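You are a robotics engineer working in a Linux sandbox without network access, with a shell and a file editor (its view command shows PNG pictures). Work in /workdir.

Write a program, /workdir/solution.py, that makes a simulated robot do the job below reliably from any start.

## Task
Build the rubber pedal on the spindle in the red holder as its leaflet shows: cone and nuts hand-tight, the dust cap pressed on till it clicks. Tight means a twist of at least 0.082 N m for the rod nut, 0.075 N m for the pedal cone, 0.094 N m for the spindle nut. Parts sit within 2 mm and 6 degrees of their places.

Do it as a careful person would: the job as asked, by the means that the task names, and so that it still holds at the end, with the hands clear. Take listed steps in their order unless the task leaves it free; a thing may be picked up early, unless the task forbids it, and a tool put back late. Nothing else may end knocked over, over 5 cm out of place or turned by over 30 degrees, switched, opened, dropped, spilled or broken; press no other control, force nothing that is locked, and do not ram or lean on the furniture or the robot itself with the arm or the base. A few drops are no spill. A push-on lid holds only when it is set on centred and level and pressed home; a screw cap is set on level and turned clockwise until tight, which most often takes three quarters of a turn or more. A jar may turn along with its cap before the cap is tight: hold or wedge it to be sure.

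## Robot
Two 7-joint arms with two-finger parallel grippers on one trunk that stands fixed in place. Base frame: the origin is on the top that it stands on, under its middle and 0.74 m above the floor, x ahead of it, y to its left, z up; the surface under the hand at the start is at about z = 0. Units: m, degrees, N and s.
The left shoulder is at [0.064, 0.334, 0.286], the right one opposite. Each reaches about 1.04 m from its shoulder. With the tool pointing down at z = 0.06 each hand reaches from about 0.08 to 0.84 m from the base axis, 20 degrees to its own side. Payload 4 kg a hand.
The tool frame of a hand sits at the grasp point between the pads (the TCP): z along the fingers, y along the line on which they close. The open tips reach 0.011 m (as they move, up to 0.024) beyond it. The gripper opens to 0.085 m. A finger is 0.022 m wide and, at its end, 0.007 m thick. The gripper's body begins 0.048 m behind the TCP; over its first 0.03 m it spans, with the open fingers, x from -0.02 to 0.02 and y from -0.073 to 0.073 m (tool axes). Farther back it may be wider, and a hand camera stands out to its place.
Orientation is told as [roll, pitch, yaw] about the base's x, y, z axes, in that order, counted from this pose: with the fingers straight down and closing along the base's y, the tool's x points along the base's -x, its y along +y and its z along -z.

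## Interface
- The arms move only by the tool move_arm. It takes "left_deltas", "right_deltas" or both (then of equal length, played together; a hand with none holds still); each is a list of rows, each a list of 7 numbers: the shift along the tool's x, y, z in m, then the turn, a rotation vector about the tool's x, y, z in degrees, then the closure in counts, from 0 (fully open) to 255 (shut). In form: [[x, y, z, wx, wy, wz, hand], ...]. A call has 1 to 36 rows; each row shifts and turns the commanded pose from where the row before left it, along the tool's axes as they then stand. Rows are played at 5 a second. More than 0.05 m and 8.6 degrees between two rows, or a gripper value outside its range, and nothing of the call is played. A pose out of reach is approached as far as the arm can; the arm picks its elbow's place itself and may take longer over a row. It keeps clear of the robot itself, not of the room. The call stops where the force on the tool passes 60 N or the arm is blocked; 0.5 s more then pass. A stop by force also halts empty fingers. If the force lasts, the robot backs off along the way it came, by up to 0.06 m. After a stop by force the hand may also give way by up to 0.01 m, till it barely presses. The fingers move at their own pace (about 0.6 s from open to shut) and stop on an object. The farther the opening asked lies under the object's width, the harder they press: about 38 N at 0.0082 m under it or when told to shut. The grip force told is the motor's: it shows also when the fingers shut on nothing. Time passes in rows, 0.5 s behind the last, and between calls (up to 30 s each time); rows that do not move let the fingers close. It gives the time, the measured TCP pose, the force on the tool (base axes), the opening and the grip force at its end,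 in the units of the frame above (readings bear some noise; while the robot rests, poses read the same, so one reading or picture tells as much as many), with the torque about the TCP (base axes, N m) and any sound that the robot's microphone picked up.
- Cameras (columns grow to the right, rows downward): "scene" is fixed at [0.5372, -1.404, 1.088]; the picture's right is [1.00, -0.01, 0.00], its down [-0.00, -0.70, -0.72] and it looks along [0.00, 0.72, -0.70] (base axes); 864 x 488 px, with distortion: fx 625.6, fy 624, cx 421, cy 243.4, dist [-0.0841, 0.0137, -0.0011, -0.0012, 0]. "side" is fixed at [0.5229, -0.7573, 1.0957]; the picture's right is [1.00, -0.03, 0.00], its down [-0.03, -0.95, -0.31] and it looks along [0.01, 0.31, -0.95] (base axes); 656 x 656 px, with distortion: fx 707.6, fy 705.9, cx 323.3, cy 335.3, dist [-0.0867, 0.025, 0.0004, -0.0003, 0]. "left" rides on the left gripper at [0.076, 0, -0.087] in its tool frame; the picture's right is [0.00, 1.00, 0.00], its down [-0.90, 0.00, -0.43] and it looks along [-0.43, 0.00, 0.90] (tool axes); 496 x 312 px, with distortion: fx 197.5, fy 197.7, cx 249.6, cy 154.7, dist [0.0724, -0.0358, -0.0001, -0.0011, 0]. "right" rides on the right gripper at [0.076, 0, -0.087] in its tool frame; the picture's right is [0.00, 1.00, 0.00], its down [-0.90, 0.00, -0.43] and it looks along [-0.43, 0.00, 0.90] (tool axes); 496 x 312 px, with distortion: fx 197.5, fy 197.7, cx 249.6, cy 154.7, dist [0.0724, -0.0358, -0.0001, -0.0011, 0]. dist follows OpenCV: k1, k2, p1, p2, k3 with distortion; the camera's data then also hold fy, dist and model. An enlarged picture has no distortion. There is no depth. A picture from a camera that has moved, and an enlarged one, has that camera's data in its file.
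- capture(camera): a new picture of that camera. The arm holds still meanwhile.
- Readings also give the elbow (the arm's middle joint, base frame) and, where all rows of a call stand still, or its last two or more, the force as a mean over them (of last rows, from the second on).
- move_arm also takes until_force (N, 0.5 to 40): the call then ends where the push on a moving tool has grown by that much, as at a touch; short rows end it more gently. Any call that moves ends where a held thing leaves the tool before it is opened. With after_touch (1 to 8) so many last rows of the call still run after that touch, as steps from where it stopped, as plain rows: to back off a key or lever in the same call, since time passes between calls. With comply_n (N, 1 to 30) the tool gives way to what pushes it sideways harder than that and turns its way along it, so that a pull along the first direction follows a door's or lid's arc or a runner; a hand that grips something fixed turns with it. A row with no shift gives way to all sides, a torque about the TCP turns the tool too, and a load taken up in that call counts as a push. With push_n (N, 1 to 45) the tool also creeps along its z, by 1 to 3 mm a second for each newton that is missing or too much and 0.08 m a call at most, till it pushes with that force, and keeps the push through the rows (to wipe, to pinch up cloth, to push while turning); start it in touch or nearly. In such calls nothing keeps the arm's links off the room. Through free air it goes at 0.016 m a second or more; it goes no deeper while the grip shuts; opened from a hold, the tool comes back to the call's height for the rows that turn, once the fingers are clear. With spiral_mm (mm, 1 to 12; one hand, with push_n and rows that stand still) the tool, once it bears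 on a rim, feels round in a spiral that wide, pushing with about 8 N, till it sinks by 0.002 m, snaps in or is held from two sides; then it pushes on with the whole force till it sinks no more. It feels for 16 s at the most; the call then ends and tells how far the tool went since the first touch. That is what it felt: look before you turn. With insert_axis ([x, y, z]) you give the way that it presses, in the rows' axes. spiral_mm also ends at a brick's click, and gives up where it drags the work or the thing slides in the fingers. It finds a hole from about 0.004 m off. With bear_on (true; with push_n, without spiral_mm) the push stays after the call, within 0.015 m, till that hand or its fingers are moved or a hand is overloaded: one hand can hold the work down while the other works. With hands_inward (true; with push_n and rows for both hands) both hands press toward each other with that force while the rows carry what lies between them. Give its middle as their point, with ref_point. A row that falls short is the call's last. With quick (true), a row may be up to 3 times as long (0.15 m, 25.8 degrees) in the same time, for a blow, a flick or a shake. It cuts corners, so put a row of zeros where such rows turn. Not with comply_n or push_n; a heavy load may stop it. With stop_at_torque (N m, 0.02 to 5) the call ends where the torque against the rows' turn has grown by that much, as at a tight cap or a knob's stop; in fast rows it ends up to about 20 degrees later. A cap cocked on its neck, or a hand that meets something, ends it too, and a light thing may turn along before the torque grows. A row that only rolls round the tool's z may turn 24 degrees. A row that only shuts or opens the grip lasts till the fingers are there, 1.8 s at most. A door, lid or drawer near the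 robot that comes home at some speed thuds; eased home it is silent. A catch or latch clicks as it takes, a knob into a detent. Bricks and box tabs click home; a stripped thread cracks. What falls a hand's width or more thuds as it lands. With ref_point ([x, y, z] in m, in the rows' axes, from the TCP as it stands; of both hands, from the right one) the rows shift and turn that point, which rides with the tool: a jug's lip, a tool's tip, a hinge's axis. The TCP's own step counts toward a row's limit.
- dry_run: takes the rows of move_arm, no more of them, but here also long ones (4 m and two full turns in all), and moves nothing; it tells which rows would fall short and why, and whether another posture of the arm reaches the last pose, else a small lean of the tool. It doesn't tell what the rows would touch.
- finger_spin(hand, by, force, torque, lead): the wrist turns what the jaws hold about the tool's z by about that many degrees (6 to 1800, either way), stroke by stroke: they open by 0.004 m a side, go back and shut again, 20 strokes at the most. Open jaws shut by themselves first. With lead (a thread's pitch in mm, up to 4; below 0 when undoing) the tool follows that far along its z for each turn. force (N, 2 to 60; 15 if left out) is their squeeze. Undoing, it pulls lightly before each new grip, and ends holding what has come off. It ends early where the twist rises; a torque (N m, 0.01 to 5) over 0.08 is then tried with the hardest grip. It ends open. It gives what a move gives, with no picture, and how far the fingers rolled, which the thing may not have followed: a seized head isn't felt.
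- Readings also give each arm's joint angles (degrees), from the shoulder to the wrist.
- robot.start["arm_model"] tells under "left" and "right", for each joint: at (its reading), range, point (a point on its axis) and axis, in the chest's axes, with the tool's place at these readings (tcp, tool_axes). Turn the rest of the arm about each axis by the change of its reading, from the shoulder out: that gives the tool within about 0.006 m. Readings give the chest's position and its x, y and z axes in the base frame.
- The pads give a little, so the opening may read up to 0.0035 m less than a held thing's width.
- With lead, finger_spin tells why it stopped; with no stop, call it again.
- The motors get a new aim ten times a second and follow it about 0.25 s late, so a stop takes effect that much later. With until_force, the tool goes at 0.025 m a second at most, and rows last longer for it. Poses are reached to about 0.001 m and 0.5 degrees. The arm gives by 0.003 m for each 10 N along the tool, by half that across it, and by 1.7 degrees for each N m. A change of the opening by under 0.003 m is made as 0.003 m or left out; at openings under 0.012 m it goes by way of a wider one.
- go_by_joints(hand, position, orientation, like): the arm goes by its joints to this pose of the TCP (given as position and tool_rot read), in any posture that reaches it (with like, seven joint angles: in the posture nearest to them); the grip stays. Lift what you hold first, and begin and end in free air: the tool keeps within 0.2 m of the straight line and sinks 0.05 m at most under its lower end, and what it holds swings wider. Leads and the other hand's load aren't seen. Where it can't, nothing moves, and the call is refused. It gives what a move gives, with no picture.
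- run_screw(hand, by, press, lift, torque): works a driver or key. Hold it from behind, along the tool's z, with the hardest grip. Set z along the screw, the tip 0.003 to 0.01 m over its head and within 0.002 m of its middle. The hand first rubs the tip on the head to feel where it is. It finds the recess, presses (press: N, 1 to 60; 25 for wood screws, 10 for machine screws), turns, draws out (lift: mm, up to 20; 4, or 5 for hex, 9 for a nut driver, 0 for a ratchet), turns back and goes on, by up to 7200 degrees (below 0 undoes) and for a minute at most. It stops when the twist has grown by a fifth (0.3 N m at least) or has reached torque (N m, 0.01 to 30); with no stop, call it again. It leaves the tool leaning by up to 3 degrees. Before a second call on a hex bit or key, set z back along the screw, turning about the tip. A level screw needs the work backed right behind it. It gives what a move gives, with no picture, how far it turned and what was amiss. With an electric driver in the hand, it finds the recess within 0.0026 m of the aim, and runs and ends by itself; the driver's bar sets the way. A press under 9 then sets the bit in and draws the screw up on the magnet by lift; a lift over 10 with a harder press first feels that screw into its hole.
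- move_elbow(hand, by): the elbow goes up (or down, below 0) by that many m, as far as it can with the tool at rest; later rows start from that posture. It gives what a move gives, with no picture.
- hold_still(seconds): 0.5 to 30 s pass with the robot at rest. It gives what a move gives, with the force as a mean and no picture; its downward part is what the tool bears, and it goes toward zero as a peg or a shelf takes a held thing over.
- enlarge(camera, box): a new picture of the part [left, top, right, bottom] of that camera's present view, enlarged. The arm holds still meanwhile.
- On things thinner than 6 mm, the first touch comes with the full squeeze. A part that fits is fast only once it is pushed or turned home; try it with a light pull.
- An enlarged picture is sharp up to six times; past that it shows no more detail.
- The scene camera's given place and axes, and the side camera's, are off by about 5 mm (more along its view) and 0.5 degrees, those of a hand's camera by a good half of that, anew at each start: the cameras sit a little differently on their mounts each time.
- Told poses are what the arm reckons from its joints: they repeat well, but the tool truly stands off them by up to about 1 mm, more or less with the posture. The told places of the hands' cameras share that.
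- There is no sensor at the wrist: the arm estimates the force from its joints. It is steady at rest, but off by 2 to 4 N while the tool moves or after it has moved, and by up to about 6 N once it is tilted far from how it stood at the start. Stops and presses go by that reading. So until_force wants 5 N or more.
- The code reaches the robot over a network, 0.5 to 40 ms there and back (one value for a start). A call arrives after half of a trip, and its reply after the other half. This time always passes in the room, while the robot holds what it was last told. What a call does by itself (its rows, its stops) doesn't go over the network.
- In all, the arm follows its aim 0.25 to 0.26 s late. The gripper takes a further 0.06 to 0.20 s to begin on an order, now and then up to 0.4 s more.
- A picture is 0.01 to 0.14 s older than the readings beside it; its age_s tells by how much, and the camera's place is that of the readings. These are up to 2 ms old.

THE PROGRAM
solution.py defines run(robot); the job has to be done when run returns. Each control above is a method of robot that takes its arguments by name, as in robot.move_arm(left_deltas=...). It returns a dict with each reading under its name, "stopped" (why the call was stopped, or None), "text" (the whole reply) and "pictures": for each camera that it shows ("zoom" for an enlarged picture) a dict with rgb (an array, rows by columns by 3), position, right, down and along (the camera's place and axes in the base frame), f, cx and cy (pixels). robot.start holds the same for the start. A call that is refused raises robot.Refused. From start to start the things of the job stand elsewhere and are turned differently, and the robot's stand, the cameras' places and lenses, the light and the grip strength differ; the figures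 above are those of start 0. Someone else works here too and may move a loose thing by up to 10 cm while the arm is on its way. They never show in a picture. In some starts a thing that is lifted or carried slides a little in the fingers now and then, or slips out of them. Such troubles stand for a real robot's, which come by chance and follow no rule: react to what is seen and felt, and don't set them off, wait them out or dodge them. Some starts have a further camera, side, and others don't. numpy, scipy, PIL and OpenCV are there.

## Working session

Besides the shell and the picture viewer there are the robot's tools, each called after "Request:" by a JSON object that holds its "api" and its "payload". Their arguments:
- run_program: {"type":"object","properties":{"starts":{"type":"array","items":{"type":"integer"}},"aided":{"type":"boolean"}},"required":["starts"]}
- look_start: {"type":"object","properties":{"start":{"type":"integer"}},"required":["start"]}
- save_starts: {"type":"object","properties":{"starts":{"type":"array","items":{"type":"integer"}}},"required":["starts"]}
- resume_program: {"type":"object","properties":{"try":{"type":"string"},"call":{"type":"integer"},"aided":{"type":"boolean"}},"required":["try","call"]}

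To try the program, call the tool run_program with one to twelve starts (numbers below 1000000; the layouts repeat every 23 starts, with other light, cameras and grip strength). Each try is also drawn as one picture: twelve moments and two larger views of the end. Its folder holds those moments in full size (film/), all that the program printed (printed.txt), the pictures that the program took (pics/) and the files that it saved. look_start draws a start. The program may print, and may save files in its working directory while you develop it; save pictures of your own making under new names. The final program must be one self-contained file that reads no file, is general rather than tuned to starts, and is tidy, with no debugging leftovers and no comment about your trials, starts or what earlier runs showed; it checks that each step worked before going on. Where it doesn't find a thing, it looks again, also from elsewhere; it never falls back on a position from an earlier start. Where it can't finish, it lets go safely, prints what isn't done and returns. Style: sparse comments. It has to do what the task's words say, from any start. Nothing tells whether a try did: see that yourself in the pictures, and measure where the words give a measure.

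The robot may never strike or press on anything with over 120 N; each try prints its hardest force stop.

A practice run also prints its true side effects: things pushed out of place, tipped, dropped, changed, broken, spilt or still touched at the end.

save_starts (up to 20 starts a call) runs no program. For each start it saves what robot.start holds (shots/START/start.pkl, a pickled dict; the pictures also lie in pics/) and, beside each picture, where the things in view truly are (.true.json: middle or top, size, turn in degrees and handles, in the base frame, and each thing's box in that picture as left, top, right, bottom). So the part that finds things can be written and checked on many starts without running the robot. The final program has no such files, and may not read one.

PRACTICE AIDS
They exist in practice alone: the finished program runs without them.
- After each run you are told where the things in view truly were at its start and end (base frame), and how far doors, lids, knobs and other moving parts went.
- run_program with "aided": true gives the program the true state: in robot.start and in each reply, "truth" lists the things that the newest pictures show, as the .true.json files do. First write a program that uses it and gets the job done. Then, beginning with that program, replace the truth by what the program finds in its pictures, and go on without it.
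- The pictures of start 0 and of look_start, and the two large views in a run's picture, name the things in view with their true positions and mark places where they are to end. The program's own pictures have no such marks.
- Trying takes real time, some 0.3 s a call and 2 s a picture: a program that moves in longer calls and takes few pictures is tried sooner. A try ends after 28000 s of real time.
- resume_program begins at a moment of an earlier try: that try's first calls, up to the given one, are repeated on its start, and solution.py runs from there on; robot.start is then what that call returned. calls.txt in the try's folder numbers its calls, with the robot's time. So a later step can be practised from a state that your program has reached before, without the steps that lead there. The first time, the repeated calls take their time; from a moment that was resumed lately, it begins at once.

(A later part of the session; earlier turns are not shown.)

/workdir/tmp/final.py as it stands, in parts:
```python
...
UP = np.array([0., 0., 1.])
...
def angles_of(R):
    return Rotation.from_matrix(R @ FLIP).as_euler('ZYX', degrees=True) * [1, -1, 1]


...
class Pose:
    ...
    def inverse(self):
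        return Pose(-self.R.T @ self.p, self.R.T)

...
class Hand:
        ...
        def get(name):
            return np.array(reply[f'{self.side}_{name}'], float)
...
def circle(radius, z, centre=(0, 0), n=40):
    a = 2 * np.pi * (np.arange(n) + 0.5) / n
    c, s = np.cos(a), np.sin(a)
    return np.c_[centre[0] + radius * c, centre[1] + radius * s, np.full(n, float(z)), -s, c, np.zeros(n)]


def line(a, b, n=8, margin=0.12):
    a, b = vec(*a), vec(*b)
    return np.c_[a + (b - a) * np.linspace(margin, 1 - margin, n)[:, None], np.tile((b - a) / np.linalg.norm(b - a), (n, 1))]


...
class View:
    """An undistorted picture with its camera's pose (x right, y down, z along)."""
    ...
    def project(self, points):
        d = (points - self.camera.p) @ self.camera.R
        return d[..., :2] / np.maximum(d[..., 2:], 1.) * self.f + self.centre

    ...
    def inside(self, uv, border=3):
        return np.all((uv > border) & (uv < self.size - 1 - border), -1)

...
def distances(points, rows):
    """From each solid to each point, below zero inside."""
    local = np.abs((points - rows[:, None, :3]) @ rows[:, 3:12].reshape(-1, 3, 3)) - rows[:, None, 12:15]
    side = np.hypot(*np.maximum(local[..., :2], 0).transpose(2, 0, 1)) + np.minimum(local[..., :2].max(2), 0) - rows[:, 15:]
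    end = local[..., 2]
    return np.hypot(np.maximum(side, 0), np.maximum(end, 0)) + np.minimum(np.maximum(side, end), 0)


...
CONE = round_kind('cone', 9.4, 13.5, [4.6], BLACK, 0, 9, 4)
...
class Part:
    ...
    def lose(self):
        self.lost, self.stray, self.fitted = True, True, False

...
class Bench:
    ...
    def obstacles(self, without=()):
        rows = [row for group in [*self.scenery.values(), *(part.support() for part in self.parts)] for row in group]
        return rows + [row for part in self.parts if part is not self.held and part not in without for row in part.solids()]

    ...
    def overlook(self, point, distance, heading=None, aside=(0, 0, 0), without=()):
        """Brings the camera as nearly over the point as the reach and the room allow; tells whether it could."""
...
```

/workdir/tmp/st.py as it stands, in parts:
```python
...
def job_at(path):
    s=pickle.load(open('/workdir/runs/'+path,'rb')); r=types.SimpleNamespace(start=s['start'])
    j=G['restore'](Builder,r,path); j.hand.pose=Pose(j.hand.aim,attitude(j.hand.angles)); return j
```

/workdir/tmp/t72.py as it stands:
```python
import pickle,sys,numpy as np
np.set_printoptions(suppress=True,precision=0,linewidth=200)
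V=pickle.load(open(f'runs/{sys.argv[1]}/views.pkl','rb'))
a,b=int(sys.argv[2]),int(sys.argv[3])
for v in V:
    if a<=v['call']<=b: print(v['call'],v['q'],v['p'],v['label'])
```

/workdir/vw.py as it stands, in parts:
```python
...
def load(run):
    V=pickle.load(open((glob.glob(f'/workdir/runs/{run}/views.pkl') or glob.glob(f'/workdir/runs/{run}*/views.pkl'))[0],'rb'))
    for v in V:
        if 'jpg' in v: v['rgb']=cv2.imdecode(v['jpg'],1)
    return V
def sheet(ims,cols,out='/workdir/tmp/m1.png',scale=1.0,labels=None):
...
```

View /workdir/start0/pics/000_scene.png

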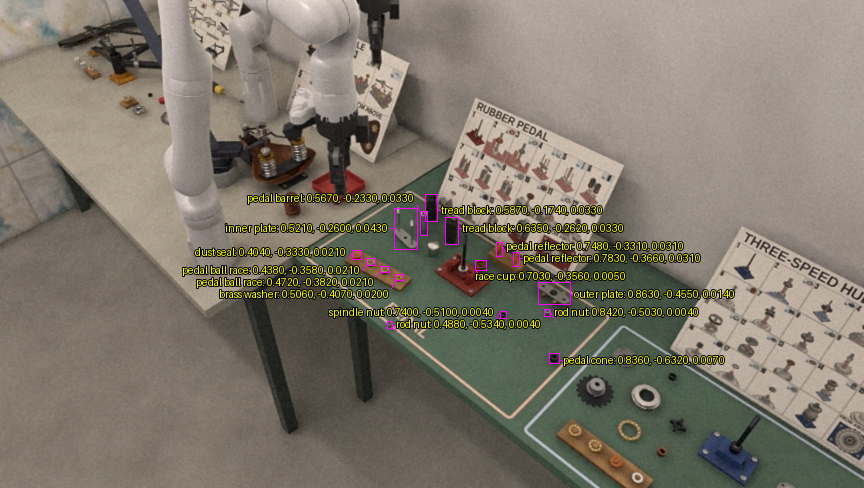

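```bash
cd /workdir; cat src/f_finding.py; ls runs/037_start7/ runs/037_start7/film | head -40
```

```text
# The leaflet is an A3 board that leans back by 30 degrees; its frame is in the middle of its lower edge.

SLOPE = Pose([0, 0, 3], turn([-30, 0, 0]))


def leaflet_rim(margin):
    x, z = 210 + margin, -margin
    return SLOPE(np.vstack([line((-x, 0, z), (x, 0, z), 30, 0.02), *(line((s * x, 0, 0), (s * x, 0, 150), 10, 0.05) for s in (-1, 1))])[:, :3])


def leaflet_solids(pose):
    back = [(0, 150 - y, 211, y, 0, 0, 258 - 3.46 * y) for y in (15, 30, 45, 60, 72)]
    return solids(pose @ SLOPE, (0, 2, 211, 4, 0, -2, 298)) + solids(pose, *back)


STATIONS = [(200, -40, 15, 20), (40, -80, 15, 10), (80, -160, 90, 10), (80, 0, 90, 20), (-280, -120, 60, 10),
            (-320, 70, 45, 20), (-340, 30, 0, 10)]
SHIFTS = ((0, 0, 0), (-50, -40, -50), (40, -30, -30))
LOW = 35


def looks(kind):
    """All the ways in which a part of that name may look."""
    return [kind.upright, *(other for other in UPSET if other.upright is kind.upright)]


class Finder(Bench):
    """Finds the leaflet and the loose parts."""

    def __init__(self, robot):
        super().__init__(robot)
        self.green, self.first_views, self.failures = None, [], []

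    def greenness(self, view, points):
        return np.exp(-0.5 * (((view.tones(points) - self.green)[..., 1:] / 0.09) ** 2).sum(-1))

    def likeness(self, view, kind, pose):
        off = np.maximum(np.median(view.tones(pose(kind.face)), 0) - self.green, [-9, -9, -0.7]) - kind.tone
        return np.exp(-0.5 * ((off / [0.5, 0.13, 0.2]) ** 2).sum())

    def find_leaflet(self, views):
        ring = self.holder(np.vstack([circle(radius, 0)[:, :3] for radius in (80, 100, 120)]))
        self.green = np.median(np.vstack([view.tones(ring)[view.inside(view.project(ring))] for view in views]), 0)
        best = vec(0, 180, 0)
        for half, step in (((150, 100, 30), (15, 10, 3)), ((16, 12, 4), (2, 2, 1))):
            options = best + lattice(*map(steps, half, step))
            poses = [self.holder @ Pose([u, v, 0], about_z(yaw)) for u, v, yaw in options]
            inner, outer = (np.array([pose(rim) for pose in poses]) for rim in (leaflet_rim(-step[1]), leaflet_rim(step[1])))
            scores = sum(((self.greenness(view, outer) - self.greenness(view, inner))
                          * view.inside(view.project(inner)) * view.inside(view.project(outer))).mean(1) for view in views)
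            best = options[scores.argmax()]
        log('leaflet', best, scores.max())
        if scores.max() < 0.5:
            raise Trouble('the leaflet was not found')
        leaflet = poses[scores.argmax()]
        self.scenery['leaflet'] = leaflet_solids(leaflet) + solids(leaflet, (0, 400, 900, 200, 0, 0, 1200))

    def merit(self, views, kind, pose):
        """Refines the pose in each view that shows it; returns the best, and how sure the best two are of the part."""
        found = []
        for view in views:
            if view.inside(view.project(pose(kind.face)), 8).all() and not self.hidden(pose(kind.face[:1]), view.camera.p, self.parts).any():
                seen, _ = fit_pose([view], kind.outline, pose, [1, 1, 0.1, 0, 0, 3 * bool(kind.period)], reaches=(3, 2))
                model = placed(kind.outline(seen.inverse()(view.camera.p)), seen)
                found.append((seen, view.agreement(model, 0.5) * self.likeness(view, kind, seen)))
        found = sorted(found, key=lambda f: -f[1])[:2] or [(pose, 0.)]
        return found[0][0], 0.7 * found[0][1] + 0.3 * found[-1][1] * (0.8 if len(found) == 1 else 1)

    def candidates(self, views, kind, rest):
        """The places in the panoramas that look like the part, the likeliest first."""
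        found = []
        for view in views:
            near, far = view.on_level(view.size * [[0.5, 1], [0.5, 0]], kind.plan[0, 2])
            frame = Pose((near + far) / 2 * [1, 1, 0] + (self.holder.p[2] + rest) * UP, about_z(bearing(far - near)))
            peaks = kind.matches(view, frame, (np.linalg.norm(far - near) / 2, 380), 0.6, 60)
            peaks = [(pose, score * self.likeness(view, kind, pose)) for pose, score in peaks]
            peaks = [peak for peak in peaks if peak[1] > 0.1 and not self.hidden(peak[0](kind.face[:1]), view.camera.p, self.parts).any()]
            found += [self.merit(views, kind, pose) for pose, _ in sorted(peaks, key=lambda peak: -peak[1])[:5]]
        return sorted(found, key=lambda f: -f[1])

    def survey(self, shift=(0, 0, 0)):
        """Panoramas of the whole bench, from stations in the holder's frame: x, y, heading and tilt."""
        views = []
        self.set_gap(85)
        for x, y, heading, tilt in STATIONS:
            tool = self.camera.tool_for(self.holder(vec(x, y, 420) + shift), [self.holder.yaw + heading, tilt, 0])
            if self.hand.reaches(tool, 12 * any(shift)) and self.space().clearance(tool) > 20:
                self.travel(tool)
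                views.append(self.camera.panorama())
        return views

    def missing(self):
        return [part for part in self.parts if part.lost]

    def gather(self, views, least):
        """Lays the lost parts where the views show them, the surest first. A stray one may have fallen over."""
        wanted = {(part.kind.upright, part.kind.upright.rest) for part in self.missing()}
        wanted |= {(kind, 0) for part in self.missing() if part.stray for kind in looks(part.kind) if kind is not REFLECTOR}
        found = [(kind, pose, merit - self.doubt(pose)) for kind, rest in wanted for pose, merit in self.candidates(views, kind, rest)]
        for kind, pose, merit in sorted(found, key=lambda f: -f[2]):
            parts = [part for part in self.missing() if part.kind.upright is kind.upright]
            if parts and merit > least and self.vacant(kind, pose, self.parts, self.scenery['holder']):
                log('found', kind.name, type(kind).__name__, kind.height, pose.p, pose.yaw, merit)
                parts[0].lay(kind, pose)

    def doubt(self, pose):
        """A place is less likely if it has misled before, if it is in the air off the stands, or if it is far out."""
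        failures = sum(np.linalg.norm((pose.p - place)[:2]) < 7 for place in self.failures)
        afloat = pose.p[2] > 8 and all(np.linalg.norm(pose.p - part.home.p) > 10 for part in self.parts if part.home)
        return 0.2 * failures + 0.15 * (afloat and any(part.stray for part in self.missing())) + max(0, np.linalg.norm(pose.p - self.holder.p) - 330) / 1000

    def vacant(self, kind, pose, parts, scenery=()):
        footprints = np.array([*scenery, *(row for part in parts for row in part.solids())])
        footprints[:, 14] = 200
        return distances(pose(kind.face), footprints).min() > 0

    def give_up_on(self, part):
        """The part is not where, or not how, it seemed to lie."""
        self.failures.append(part.pose.p)
        part.lose()

    def take_stock(self):
        for shift in SHIFTS:
            views = self.survey(shift)
            if not self.first_views:
                self.first_views = views
                self.find_leaflet(views)
            self.gather(views, 0.3)
            if not self.missing():
                break
        else:
            raise Trouble('not found: ' + ', '.join(part.kind.name for part in self.missing()))
        rings = [part for part in self.parts if SUPPORTS.get(part.kind) is PEG]
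        board = max((a.pose.p - b.pose.p for a in rings for b in rings), key=np.linalg.norm)
        for part in rings:
            part.lay(part.kind, Pose(part.pose.p, about_z(bearing(board))))

    def changes(self, before, now):
        """Where a panorama shows something that the one before did not, and where no known part accounts for that."""
        places = now.on_level(np.dstack(np.meshgrid(*map(np.arange, now.size))), self.holder.p[2])
        old, new, near = before.tones(places), tone(now.image), np.ones((5, 5))
        off = np.maximum(np.maximum(cv2.erode(old, near) - new, new - cv2.dilate(old, near)), 0)
        changed = np.minimum(((off / [0.6, 0.1, 0.1]) ** 2).sum(2), 1) * (1 - self.greenness(now, places))
        known = np.zeros(changed.shape, np.uint8)
        for part in self.parts:
            for kind, pose in ((part.kind, part.pose), (part.kind.upright, part.home)):
                if pose and not part.lost and now.inside(now.project(pose(kind.hull))).any():
                    cv2.fillConvexPoly(known, cv2.convexHull(np.int32(now.project(pose(kind.hull)))), 1)
        free = np.float32(1 - cv2.dilate(known, np.ones((7, 7))))
        return np.float32(changed * free), free

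    def arrivals(self, views, radius):
        """The places to which something of that size has come since the first survey, the plainest first."""
        z, x, y = np.meshgrid((3, 11, 19), steps(480, 3), np.arange(-330, 200, 3), indexing='ij')
        grid = self.holder(np.stack([x, y, z], -1))
        votes, voters = np.zeros((2, *grid.shape[:3]))
        for before, now in itertools.product(self.first_views, views):
            if np.linalg.norm(before.camera.p - now.camera.p) < 10:
                uv = now.project(grid)
                changed, free = (sample(cv2.GaussianBlur(mask, (0, 0), max(5, radius / 2)), uv) for mask in self.changes(before, now))
                votes, voters = votes + changed * now.inside(uv, 8), voters + free * now.inside(uv, 8)
        scores = votes / (voters + 0.7)
        log('arrivals', [(round(scores[:, i, j].max(), 2), self.holder.inverse()(grid[scores[:, i, j].argmax(), i, j]).round()) for i, j in summits(scores.max(0), 11, 0.1)[:8]])
        return [grid[scores[:, i, j].argmax(), i, j] for i, j in summits(scores.max(0), 11, 0.15)[:6]]

    def rough_poses(self, views, kind, point):
        """Where the part may lie with its top near the point: the best few level poses, and the best of any lean."""
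        outline, top, half, starts = TURNED.get(kind, kind.outline), kind.plan[0, 2] * UP, 8 + kind.radius / 2, []
        leans = itertools.product(views[:1], range(14, kind.steepest, 14), range(0, 360, 30))
        for view, lean, side in [*((view, 0, 0) for view in views), *leans]:
            R = turn(lean * toward(side))
            matches = kind.matches(view, Pose(point - R @ top, R), (half, half), 0.4, 1 if lean else 2)
            for (match, _), end in itertools.product(matches, range(0, kind.period or 1, 180)):
                pose = kind.unrolled(match @ Pose([0, 0, 0], about_z(end)))
                ray = view.camera.p - pose(top)
                shifts = steps(22, 0.8)[:, None] * np.r_[ray / np.linalg.norm(ray), 0, 0, 0]
                scores = sum(other.agreement(posed(outline, pose)(other.camera.p) + shifts[:, None], 3.) for other in views)
                starts.append((scores.max(), pose.moved(shifts[scores.argmax(), :3])))
        poses = [pose for _, pose in sorted(starts, key=lambda start: -start[0])]
        return [pose for pose in poses if pose.lean < 1][:3], poses[:7]

    def leaning_poses(self, views, kind, point, part):
        """The poses, level or leaning, in which the views show the part near the point. Each with its merit."""
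        outline, top, others = TURNED.get(kind, kind.outline), kind.plan[0, 2] * UP, [p for p in self.parts if p is not part]
        level, leaning = self.rough_poses(views, kind, point)
        for give, pose in [*((0, pose) for pose in level), *((6, pose) for pose in leaning)]:
            shown = self.visible(outline, pose, [part])
            for reaches in ((12, 9, 6), (6, 4, 2.5, 2)):
                pose = kind.unrolled(fit_pose(views, shown, pose, [1, 1, 2, give, give, 4], top, reaches)[0])
            if pose.lean < 5:
                pose = Pose(pose(top) - top, about_z(pose.yaw))
            fit = np.mean([view.even_agreement(posed(shown, pose)(view.camera.p)) for view in views])
            if pose(kind.hull)[:, 2].min() > self.holder.p[2] - 3.5 and pose.lean < kind.steepest + 5:
                if self.vacant(kind, pose, others, solids(self.holder, POST) + self.scenery['leaflet']):
                    fit += kind.bonus * (fit > 0.5) - 0.04 * (pose.lean > 5)
                    yield fit * max(self.likeness(view, kind, pose) for view in views) ** 0.3, kind, pose

    def examine(self, part, point):
        """Looks from three sides for a stray part at the point, where it may lean or lie on something.

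        Returns the view from above if it is there.
        """
        kinds = [kind for kind in looks(part.kind) if kind.plan[0, 2] < LOW]
        views = []
        for aside in ((0, 0, 0), (-70, -60, -20), (70, -60, -20)):
            if self.overlook(point, 185, aside=self.holder.R @ aside, without=[part]):
                views.append(self.camera.look(point, 1.4 * max(kind.radius for kind in kinds) + 12))
        found = [f for kind in kinds for f in self.leaning_poses(views, kind, point, part)] if len(views) > 1 else []
        merit, kind, pose = max(found, key=lambda f: f[0], default=(0, None, None))
        if kind: log('examine', kind.name, type(kind).__name__, self.holder.inverse()(pose.p), pose.lean, merit, {type(k).__name__: round(max([f[0] for f in found if f[1] is k], default=0), 2) for k in kinds}, len(views), show=(views[0], kind.outline, pose))
        if merit < 0.4:
            return None
        same = kind is part.kind and not part.lost
        if same and kind.period == 180 and pose.R[:, 0] @ part.pose.R[:, 0] < 0:
            pose = pose @ Pose([0, 0, 0], about_z(180))
        part.lay(kind, pose, part.way if same else None)
        return views[0]

    def find_again(self, part):
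        """Looks for a part that is not where it was: first round that place, then all over the bench."""
        place, near = part.pose.p * [1, 1, 0], []
        out = toward(bearing(place - self.hand.shoulder))
        self.set_gap(85)
        for ahead in (-60, 0, 60):
            if self.overlook(place + ahead * out + 70 * UP, 300, aside=-70 * out, without=self.parts):
                near.append(self.camera.panorama())
        self.gather(near, 0.5)
        for shift in SHIFTS:
            if not part.lost:
                return
            views = self.survey(shift)
            self.gather(near + views, 0.5)
            if part.lost and not any(self.examine(part, point) for point in self.arrivals(views, part.kind.upright.radius)):
                self.gather(near + views, 0.3)
        if part.lost:
            raise Trouble(f'the {part.kind.name} was not found again')
runs/037_start7/:
calls.txt
extra.pkl
film
film.png
log.txt
pics
printed.txt
solution.py
state_0.pkl
views.pkl

runs/037_start7/film:
00_0s.png
01_38s.png
02_104s.png
03_150s.png
04_211s.png
05_292s.png
06_452s.png
07_622s.png
08_808s.png
09_947s.png
10_1116s.png
11_1307s.png
```

```bash
cd /workdir; ls shots | head -30; cat > tmp/t73.py <<'E'
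import pickle,numpy as np,cv2,json,glob
outs=[]
for s in (0,3,7,12):
    st=pickle.load(open(f'shots/{s}/start.pkl','rb'))
    c=st['pictures']['scene']
    h=pickle.load(open(glob.glob(f'runs/03[0-9]_start{s}/state_0.pkl')[0],'rb'))['holder'] if glob.glob(f'runs/03[0-9]_start{s}/state_0.pkl') else None
    if h is None: continue
    p,R=h
    x,y=np.meshgrid(np.arange(-900,900,2.4),np.arange(500,-500,-2.4))
    P=np.dstack([x,y,0*x])@R.T+p
    d=(P-1000*np.array(c['position']))@np.c_[c['right'],c['down'],c['along']]
    u=d[...,:2]/d[...,2:]; r2=(u**2).sum(-1,keepdims=True); k=c.get('dist',[0]*5); u=u*(1+k[0]*r2+k[1]*r2**2)*c['f']+[c['cx'],c['cy']]
    im=cv2.remap(c['rgb'][...,::-1].copy(),np.float32(u[...,0]),np.float32(u[...,1]),1)
    for X in range(-800,900,200): cv2.line(im,(int((X+900)/2.4),0),(int((X+900)/2.4),999),(255,255,0),1); cv2.putText(im,str(X),(int((X+900)/2.4),12),0,.4,(0,0,255))
    for Y in range(-400,500,200): cv2.line(im,(0,int((500-Y)/2.4)),(999,int((500-Y)/2.4)),(255,255,0),1); cv2.putText(im,str(Y),(0,int((500-Y)/2.4)),0,.4,(0,0,255))
    outs.append(im); print(s,p)
while len(outs)<4: outs.append(outs[0]*0)
cv2.imwrite('tmp/m1.png',np.vstack([np.hstack(outs[:2]),np.hstack(outs[2:4])]))
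E
python3 tmp/t73.py
```

```text
0
1
10
11
12
13
14
15
16
17
18
19
2
3
4
5
6
7
8
9
0 [ 6.57441149e+02 -3.89204439e+02 -1.67527025e-01]
3 [ 6.58635972e+02 -3.18243466e+02  4.77808310e-02]
7 [ 6.57625089e+02 -3.18237908e+02 -3.87786224e-01]
12 [ 6.57901144e+02 -3.18217257e+02 -1.91016829e-01]
```

View /workdir/tmp/m1.png

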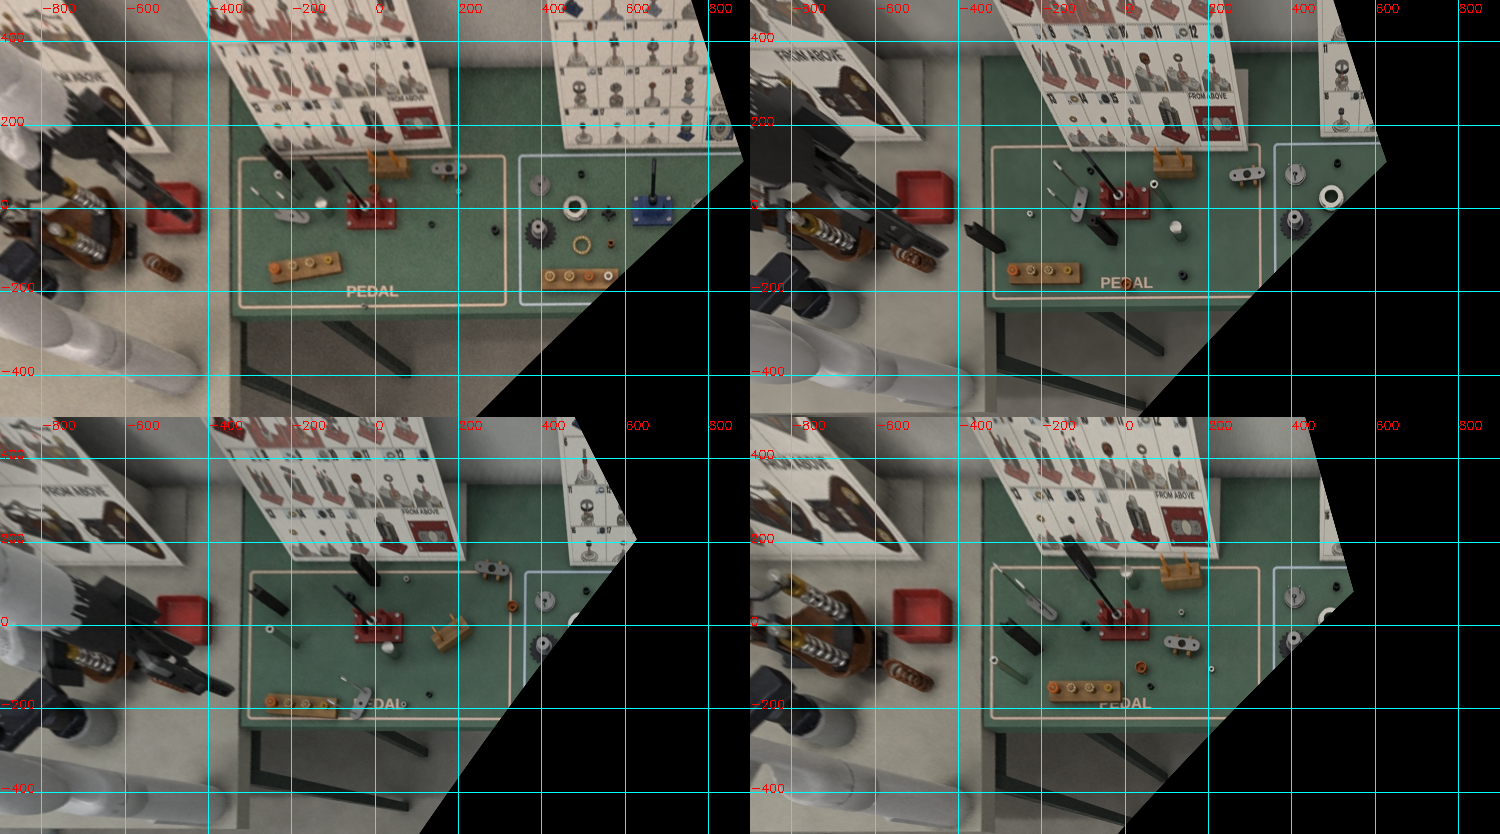

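```bash
cd /workdir; awk -F'[][]' '$2>=529 && $2<=1057' runs/037_start8/log.txt | grep -v -E "STOPPED|arrivals" | cut -c1-170 | head -24; echo; awk -F'[][]' '$2>=268 && $2<=570' runs/037_start9/log.txt | cut -c1-220 | head -20; echo; awk -F'[][]' '$2>=187 && $2<=320' runs/037_start10/log.txt | cut -c1-170 | head -16
```

```text
[529] LAID
[530]   WORLD pedal reflector [ 703. -629.    2.] holder [ 201.9 -138.5    2.1] yaw 142.00 tilt 90
[530]   WORLD pedal ball race [ 580. -132.    2.] holder [-236.4  126.1    2.1] yaw 112.00 tilt 0
[545] found ball race Kind 3.20 [ 579.91 -131.82   -0.11] 21.18 0.67
[616] found ball race Fallen 20.60 [ 504.01 -266.83   -0.11] -169.27 0.70
[623] examine ball race Fallen [-210.71  -24.42    4.81] 0.00 0.13 {'Kind': np.float64(0.1), 'Fallen': np.float64(0.13)} 3 #123
[645] found ball race Kind 3.20 [ 575.93 -139.     18.89] 8.65 0.51
[652] examine ball race Kind [-236.67  126.25    1.58] 0.00 0.57 {'Kind': np.float64(0.57), 'Fallen': np.float64(0.05)} 3 #129
[652] grip ball race Kind 103.55 [-174.96   -0.      0.  ] 20.60 ready True slant 0.00
[656] hover [-0.71  0.14 -0.07] 0.70 #132
[656] both [ 579.86 -131.48    0.38] 0.04 0.58
[660] at [-0.98 -0.71 -2.61]
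[660] TROUBLE the fingers met something on their way down
[744] examine ball race Kind [ 41.29 -83.92  17.31] 53.86 0.21 {'Kind': np.float64(0.21), 'Fallen': np.float64(0.13)} 3 #145
[750] examine ball race Kind [-236.81  126.84    0.68] 8.08 0.60 {'Kind': np.float64(0.6), 'Fallen': np.float64(0.16)} 3 #148
[821] found ball race Fallen 20.60 [ 504.5  -270.21   -0.11] 10.80 0.55
[828] examine ball race Fallen [-186.9   -28.21   11.07] 0.00 0.15 {'Kind': np.float64(0.12), 'Fallen': np.float64(0.15)} 3 #163
[850] found ball race Kind 3.20 [ 496.58 -361.79   18.89] 7.63 0.51
[856] examine ball race Kind [-132.58  -97.33   16.13] 0.00 0.31 {'Kind': np.float64(0.31), 'Fallen': np.float64(0.15)} 3 #169
[934] examine ball race Kind [ 39.7  -83.51  17.25] 56.88 0.19 {'Kind': np.float64(0.19), 'Fallen': np.float64(0.15)} 3 #182
[941] examine ball race Kind [-236.57  126.43    0.86] 5.40 0.61 {'Kind': np.float64(0.61), 'Fallen': np.float64(0.12)} 3 #185
[1019] examine ball race Kind [ 40.   -83.92  19.84] 53.24 0.20 {'Kind': np.float64(0.2), 'Fallen': np.float64(0.11)} 3 #200
[1026] examine ball race Fallen [-224.03  136.04    0.97] 0.00 0.12 {'Kind': 0, 'Fallen': np.float64(0.12)} 3 #203
[1033] examine ball race Kind [  49.32 -201.76    3.3 ] 23.36 0.04 {'Kind': np.float64(0.04), 'Fallen': 0} 3 #206

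[268] LAID
[269]   WORLD dust seal [ 352. -218.    7.] holder [-287.5 -145.6    6.7] yaw -44.00 tilt 27
[269]   WORLD pedal reflector [ 701. -559.    2.] holder [ 200.4 -140.     1.7] yaw -163.00 tilt 90
[269]   WORLD pedal cone [ 768. -228.    7.] holder [ 13.7 141.5   6.7] yaw 63.00 tilt 180
[341] arrivals [(np.float64(0.75), array([-282., -150.,   11.])), (np.float64(0.74), array([222., 117.,   3.])), (np.float64(0.74), array([201., 108.,   3.])), (np.float64(0.66), array([ 15., 141.,   3.])), (np.float64(0
[347] examine cone Fallen [-289.89 -147.72   -0.46] 0.00 0.08 {'Kind': 0, 'Fallen': np.float64(0.08), 'Inverted': np.float64(0.0)} 3 #68
[354] examine cone Fallen [223.94 117.76  -0.54] 6.26 0.10 {'Kind': 0, 'Fallen': np.float64(0.1), 'Inverted': 0} 3 #71
[360] examine cone Fallen [203.67 108.81  -2.88] 0.00 0.05 {'Kind': 0, 'Fallen': np.float64(0.05), 'Inverted': np.float64(0.0)} 3 #74
[360] found cone Fallen 18.80 [ 474.84 -229.68    0.29] -146.91 0.30
[367] examine cone Fallen [-176.06  -67.82   10.87] 6.80 0.08 {'Kind': np.float64(0.02), 'Fallen': np.float64(0.08), 'Inverted': np.float64(0.01)} 3 #77
[439] arrivals [(np.float64(0.75), array([-279., -144.,    3.])), (np.float64(0.74), array([222., 117.,   3.])), (np.float64(0.66), array([ 18., 138.,  11.])), (np.float64(0.11), array([ 222., -153.,    3.])), (np.float6
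[447] examine cone Fallen [-283.14 -140.41    1.09] 20.71 0.00 {'Kind': 0, 'Fallen': np.float64(0.0), 'Inverted': np.float64(0.0)} 3 #90
[454] examine cone Kind [224.05 116.33   1.38] 10.82 0.14 {'Kind': np.float64(0.14), 'Fallen': 0, 'Inverted': 0} 3 #93
[516] arrivals []
[566] arrivals []
[566] TROUBLE the cone was not found again
[570] RESULT cone corner FAIL 459s
[570] === PART ball race lay

[187] LAID
[188]   WORLD pedal reflector [ 731. -360.    2.] holder [81.6 21.9  1.9] yaw 118.00 tilt 90
[188]   WORLD race cup [ 673. -531.    5.] holder [ 161.5 -140.     4.9] yaw 144.00 tilt 0
[188]   WORLD rod nut [ 482. -426.    4.] holder [ -47.8 -200.8    3.9] yaw 93.00 tilt 0
[210] found reflector Fallen 3.40 [ 731.54 -359.32    0.09] 25.72 0.61
[216] examine reflector Fallen [81.81 22.38 -0.29] 0.00 0.98 {'Fallen': 0} 3 #49
[222] examine reflector Fallen [81.7  22.56 -0.15] 0.00 0.98 {'Fallen': 0} 3 #52
[228] examine reflector Fallen [81.92 22.42 -0.12] 0.00 0.98 {'Fallen': 0} 3 #55
[234] examine reflector Fallen [81.79 22.52 -0.41] 0.00 0.98 {'Fallen': 0} 3 #58
[307] found reflector Fallen 3.40 [ 731.71 -359.3     0.09] -154.08 0.57
[314] examine reflector Fallen [81.84 22.29 -0.24] 0.00 0.97 {'Fallen': 0} 3 #71
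[314] TROUBLE the reflector could not be taken up
```

```bash
cd /workdir; ls runs/037_start9/snap* runs/037_start10/snap* runs/037_start8/snap*; cat tmp/st.py; cat tmp/t70.py; cat tmp/t71.py; cat tmp/t33.py; python3 tmp/t72.py 037_start9 340 362
```

```text
runs/037_start10/snap_114.png
runs/037_start10/snap_187.png
runs/037_start10/snap_578.png
runs/037_start10/snap_673.png
runs/037_start10/snap_770.png
runs/037_start8/snap_116.png
runs/037_start8/snap_277.png
runs/037_start8/snap_383.png
runs/037_start8/snap_529.png
runs/037_start9/snap_147.png
runs/037_start9/snap_268.png
runs/037_start9/snap_601.png
# offline job from a saved state
from tmp.sv import *
import os,types
os.makedirs('/tmp/scratch',exist_ok=True); _c=os.getcwd(); os.chdir('/tmp/scratch'); exec(open('/workdir/exp/dev.py').read(),G); os.chdir(_c)
G['PANOS']=False
G['log']=lambda *a,**k:print(*[round(x,2) if isinstance(x,float) else x for x in a])
def job_at(path):
    s=pickle.load(open('/workdir/runs/'+path,'rb')); r=types.SimpleNamespace(start=s['start'])
    j=G['restore'](Builder,r,path); j.hand.pose=Pose(j.hand.aim,attitude(j.hand.angles)); return j
# replays examinations of build runs: RUN:index:kind
from tmp.st import *
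import sys
from multiprocessing import Pool
KINDS=G['KINDS']
def one(a):
    run,i,name=a; D=load(run); step=int(D[i]['label'].split()[0])
    j=job_at(f'{run}/state_{step}.pkl'); kind=KINDS[name]
    V=[View(D[k],Pose(D[k]['cp'],D[k]['cR'])) for k in range(i,i+3)]
    A=sum(np.eye(3)-np.outer(r,r) for r in [(v.on_level(v.size/2,0)-v.camera.p)/np.linalg.norm(v.on_level(v.size/2,0)-v.camera.p) for v in V])
    b=sum((np.eye(3)-np.outer(r,r))@v.camera.p for v in V for r in [(v.on_level(v.size/2,0)-v.camera.p)/np.linalg.norm(v.on_level(v.size/2,0)-v.camera.p)])
    point=np.linalg.solve(A,b)
    part=next(p for p in j.parts if p.kind.upright is kind and not p.fitted); part.lose()
    it=iter(V); L=[]; G['log']=lambda *a,**k:L.append((a,k)); j.overlook=lambda *a,**k:True; j.camera.look=lambda *a,**k:next(it); t0=time.time()
    j.examine(part,point)
    if os.environ.get('V'): print('\n'.join(' '.join(f'{x:.2f}' if isinstance(x,float) else str(x) for x in a) for a,k in L))
    L=[l for l in L if l[0][0]=='examine']
    if not L: return f'{run[-2:]}#{i} none',[]
    a,k=L[-1]; pose=k['show'][2]; kind=next(x for x in G['looks'](part.kind) if x.outline is k['show'][1])
    return f"{run[-2:]}#{i} {name} {a[2]} {a[3].round()} lean {a[4]:.0f} m {a[5]:.2f} {list(map(float,a[6].values()))} {time.time()-t0:.0f}s",[draw(v,placed(kind.outline(pose.inverse()(v.camera.p)),pose)) for v in V]
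if __name__=='__main__':
    A=[]
    for arg in sys.argv[1:]:
        run,_,ids=arg.partition(':'); D=load(run)
        for i,d in enumerate(D):
            if 'examine' in d['label'] and (not ids or str(i) in ids.split(',')) and i+2<len(D):
                A.append((run,i,' '.join(d['label'].split()[1:]).replace(' examine','').replace(' both','')))
    with Pool(2) as P: R=P.map(one,A,1)
    print('\n'.join(r[0] for r in R))
    sheet([im[30:282,90:406] for r in R[:12] for im in r[1]],6,scale=0.7,labels=[r[0][:8] for r in R[:12] for im in r[1]])
# offline: sweeps and grips for odd poses
from tmp.st import *
j=job_at('035_start50/state_13.pkl'); j.hand.joints=np.zeros(7); j.hand.gap=85
def part_of(k): return next(p for p in j.parts if p.kind.upright is k and not p.fitted)
class Stop(Exception): pass
def stop(*a): raise Stop
j.set_gap=stop
def fallen(k): return next(f for f in FALLEN if f.upright is k)
for k,kind,p,yaw in [(SPINDLE_NUT,fallen(SPINDLE_NUT),(20,-110,0),y) for y in (0,45,90,135)]+[(SPINDLE_NUT,fallen(SPINDLE_NUT),(100,-100,0),20)]:
    part=part_of(k); keep=(part.kind,part.pose); part.stray=True; part.lay(kind,j.holder@Pose(p,about_z(yaw)))
    print('--',k.name,type(kind).__name__,p,yaw,'room',distances(part.pose(kind.hull),j.surroundings(part)[1]).min().round(1))
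    t=time.time(); plan=j.plan_grip(part,j.holder.moved(114*UP)); t1=time.time()
    try: print(j.sweep(part))
    except Stop: pass
    print(f'{t1-t:.1f}s {time.time()-t1:.1f}s'); part.lay(*keep)
for p in j.parts:
    if not p.fitted: print(p.kind.name,j.holder.inverse()(p.pose.p).round())
# plan all grips of a layout offline, from the state after the survey
from tmp.st import *
import sys
from multiprocessing import Pool
def plan_all(path):
    j=job_at(path); out=[path]; L=[]
    G['log']=lambda *a,**k:L.append(a)
    def tr(T):
        if not j.space().way(j.hand.pose,T): raise Trouble(f'no way {j.hand.pose.p.round()} {j.hand.unwound(j.hand.pose).round()} -> {T.p.round()} {j.hand.unwound(T).round()}')
        j.hand.pose=T
    j.travel=tr
    for i,(kind,place,*_) in enumerate(j.steps()):
        pl=place(); part=min((p for p in j.parts if p.kind is kind and not p.fitted),key=lambda p:np.linalg.norm(p.pose.p-j.hand.shoulder))
        t=time.time(); j.held=None; j.hand.gap=85; j.hand.pose=Pose(j.holder.p+[-70,0,260],attitude([0,0,0]))
        try:
            j.overlook(part.top,185,without=[part])
            g,w,_,ready=j.plan_grip(part,pl.seat); assert ready; a=L[-1]; _,pose,above=j.seatings(kind,g,w,pl.seat)[0]; part.seat=pose
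            j.hand.gap=w+11; tr(j.hover(part,g,w))
            j.held,j.grip,j.width,j.hand.gap=part,g,w,w; j.hand.pose=(part.pose@g.inverse()).moved((35 if kind is REFLECTOR else 14)*UP)
            tr(j.lookout((pose@g.inverse()).R,pl.guide(pl.outline(300*UP)[:,:3]))); tr(j.tool_at(pl.entry+6+0.3*kind.height))
            if a[4][1]>41 or abs(a[4][2])>1 or a[3]>75 or time.time()-t>8: out.append(f'{kind.name}@{part.pose.p[:2].round()} c{a[3]:.0f} {a[4].round()} w{w:.0f} above {above} seat {angles_of((pose@g.inverse()).R).round()} {time.time()-t:.0f}s')
        except Trouble as e: out.append(f'!!! {e} {part.pose.p.round()} {part.pose.yaw:.0f}'); pose=pl.seat
        part.pose,part.fitted=pose,True
    return out
if __name__=='__main__':
  with Pool(2) as P:
    for o in P.map(plan_all,[f[5:] for a in sys.argv[1:] for f in sorted(glob.glob(a))],1): print(*o,sep='\n    ')
341 [  33.   23.  -25.   78.   20.   83. -104.] [396. -15. 319.] cone
343 [  3.  16. -29. 138.  16.  30. -55.] [ 277. -214.  107.] cone examine
345 [  34.   21.   -8.  133.    6.   26. -147.] [ 273. -143.   88.] cone
347 [ -14.   19.  -38.  129.   19.   38. -107.] [ 332. -247.  128.] cone
350 [-13.  63. -24.  33.  23.  72.  -4.] [ 817. -417.  163.] cone examine
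352 [-22.  69. -34.  33.  19.  76.  62.] [ 778. -430.  102.] cone
354 [-18.  67. -25.  36.  23.  66.   0.] [ 813. -481.  102.] cone
356 [ -7.  65. -23.  19.  22.  83.  -4.] [ 826. -383.  211.] cone examine
358 [  3.  60. -10.  42.  24.  75. -77.] [ 762. -333.  141.] cone
360 [-16.  71. -22.  26.  20.  70.   2.] [ 832. -474.  101.] cone
362 [-11.  27. -32. 120.  23.  38. -22.] [ 400. -250.  106.] cone examine
```

```bash
cd /workdir; cat > tmp/t74.py <<'E'
from tmp.st import *
j=job_at('037_start9/state_0.pkl'); j.hand.gap=85
for p in j.parts: print(p.kind.name,j.holder.inverse()(p.pose.p).round(),end='; ')
print(j.holder.inverse()(np.array(j.scenery['leaflet'])[:,:3]).round())
part=next(p for p in j.parts if p.kind is CONE); part.lose()
pt=j.holder([15,141,3.]); j.travel=lambda t:print('go',j.holder.inverse()(t.p).round(),angles_of(t.R).round())
print(distances(pt[None]+5*UP,np.array(j.obstacles())).min())
print(j.overlook(pt,185,without=[part]))
E
OMP_NUM_THREADS=1 ./py tmp/t74.py
```

```text
dust seal [-276. -179.   19.]; ball race [-234. -180.   19.]; ball race [-192. -181.   19.]; inner plate [-59. -88.   4.]; barrel [-209.   -2.    0.]; tread block [-264.   43.    0.]; tread block [-156.  -72.    0.]; reflector [107.  30.   5.]; reflector [153.  10.   5.]; outer plate [265.  63.  12.]; rod nut [-207.   95.   -0.]; rod nut [302. 138.   0.]; race cup [  78. -103.    0.]; cone [147. -83.   0.]; brass washer [-149. -181.   19.]; spindle nut [ 314. -160.   -0.]; dust cap [ 125. -179.    0.]; [[  0. 210. 130.]
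 [ -0. 269. 103.]
 [  0. 254.  77.]
 [  0. 239.  51.]
 [  0. 224.  25.]
 [  0. 212.   4.]
 [  0. 534. 600.]]
-2.4378221735089047
False
```

View /workdir/runs/037_start9/snap_268.png

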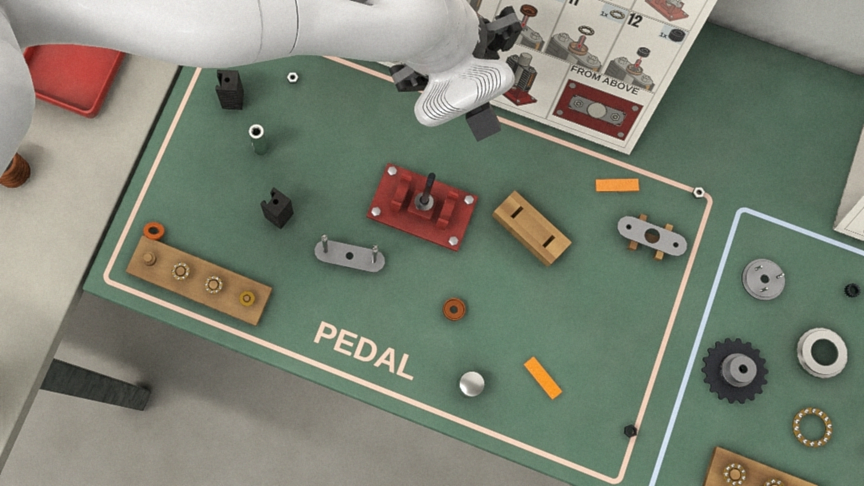

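```bash
cd /workdir; cat > tmp/t75.py <<'E'
from tmp.st import *
j=job_at('037_start9/state_0.pkl'); D=load('037_start9'); ims=[]
pt=j.holder([14,141,5.]); L=j.holder@Pose([0,134,0])
for d in D:
    if d['f']==620 and 270<d['call']<440:
        v=View(d,Pose(d['cp'],d['cR'])); uv=v.project(pt)
        if v.inside(uv,40):
            im=v.rgb.copy() if hasattr(v,'rgb') else None
            for q in v.project(L(G['leaflet_rim'](0))): cv2.circle(im,tuple(int(x) for x in q),1,(255,0,255),-1)
            u,w=uv.astype(int); im=cv2.copyMakeBorder(im,70,70,70,70,0)[w:w+140,u:u+140]
            ims.append(cv2.resize(im,None,fx=2.5,fy=2.5,interpolation=cv2.INTER_CUBIC))
print(len(ims)); sheet(ims[:8],4)
E
OMP_NUM_THREADS=1 ./py tmp/t75.py; grep -h leaflet runs/037_*/log.txt
```

```text
7
[80] leaflet [-15. 134.   0.] 1.41
[78] leaflet [-68. 134.   0.] 1.31
[79] leaflet [-28. 156.   3.] 1.57
[78] leaflet [ -4. 156.  -1.] 1.48
[80] leaflet [ -7. 154.   0.] 1.74
[78] leaflet [ 84. 124.   0.] 1.52
[78] leaflet [  2. 132.   2.] 1.35
[80] leaflet [ 26. 156.  -1.] 1.69
[80] leaflet [ 43. 134.   0.] 1.52
[81] leaflet [  0. 164.   0.] 1.46
[80] leaflet [-28. 136.   0.] 1.47
[78] leaflet [  0. 134.   0.] 1.58
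```

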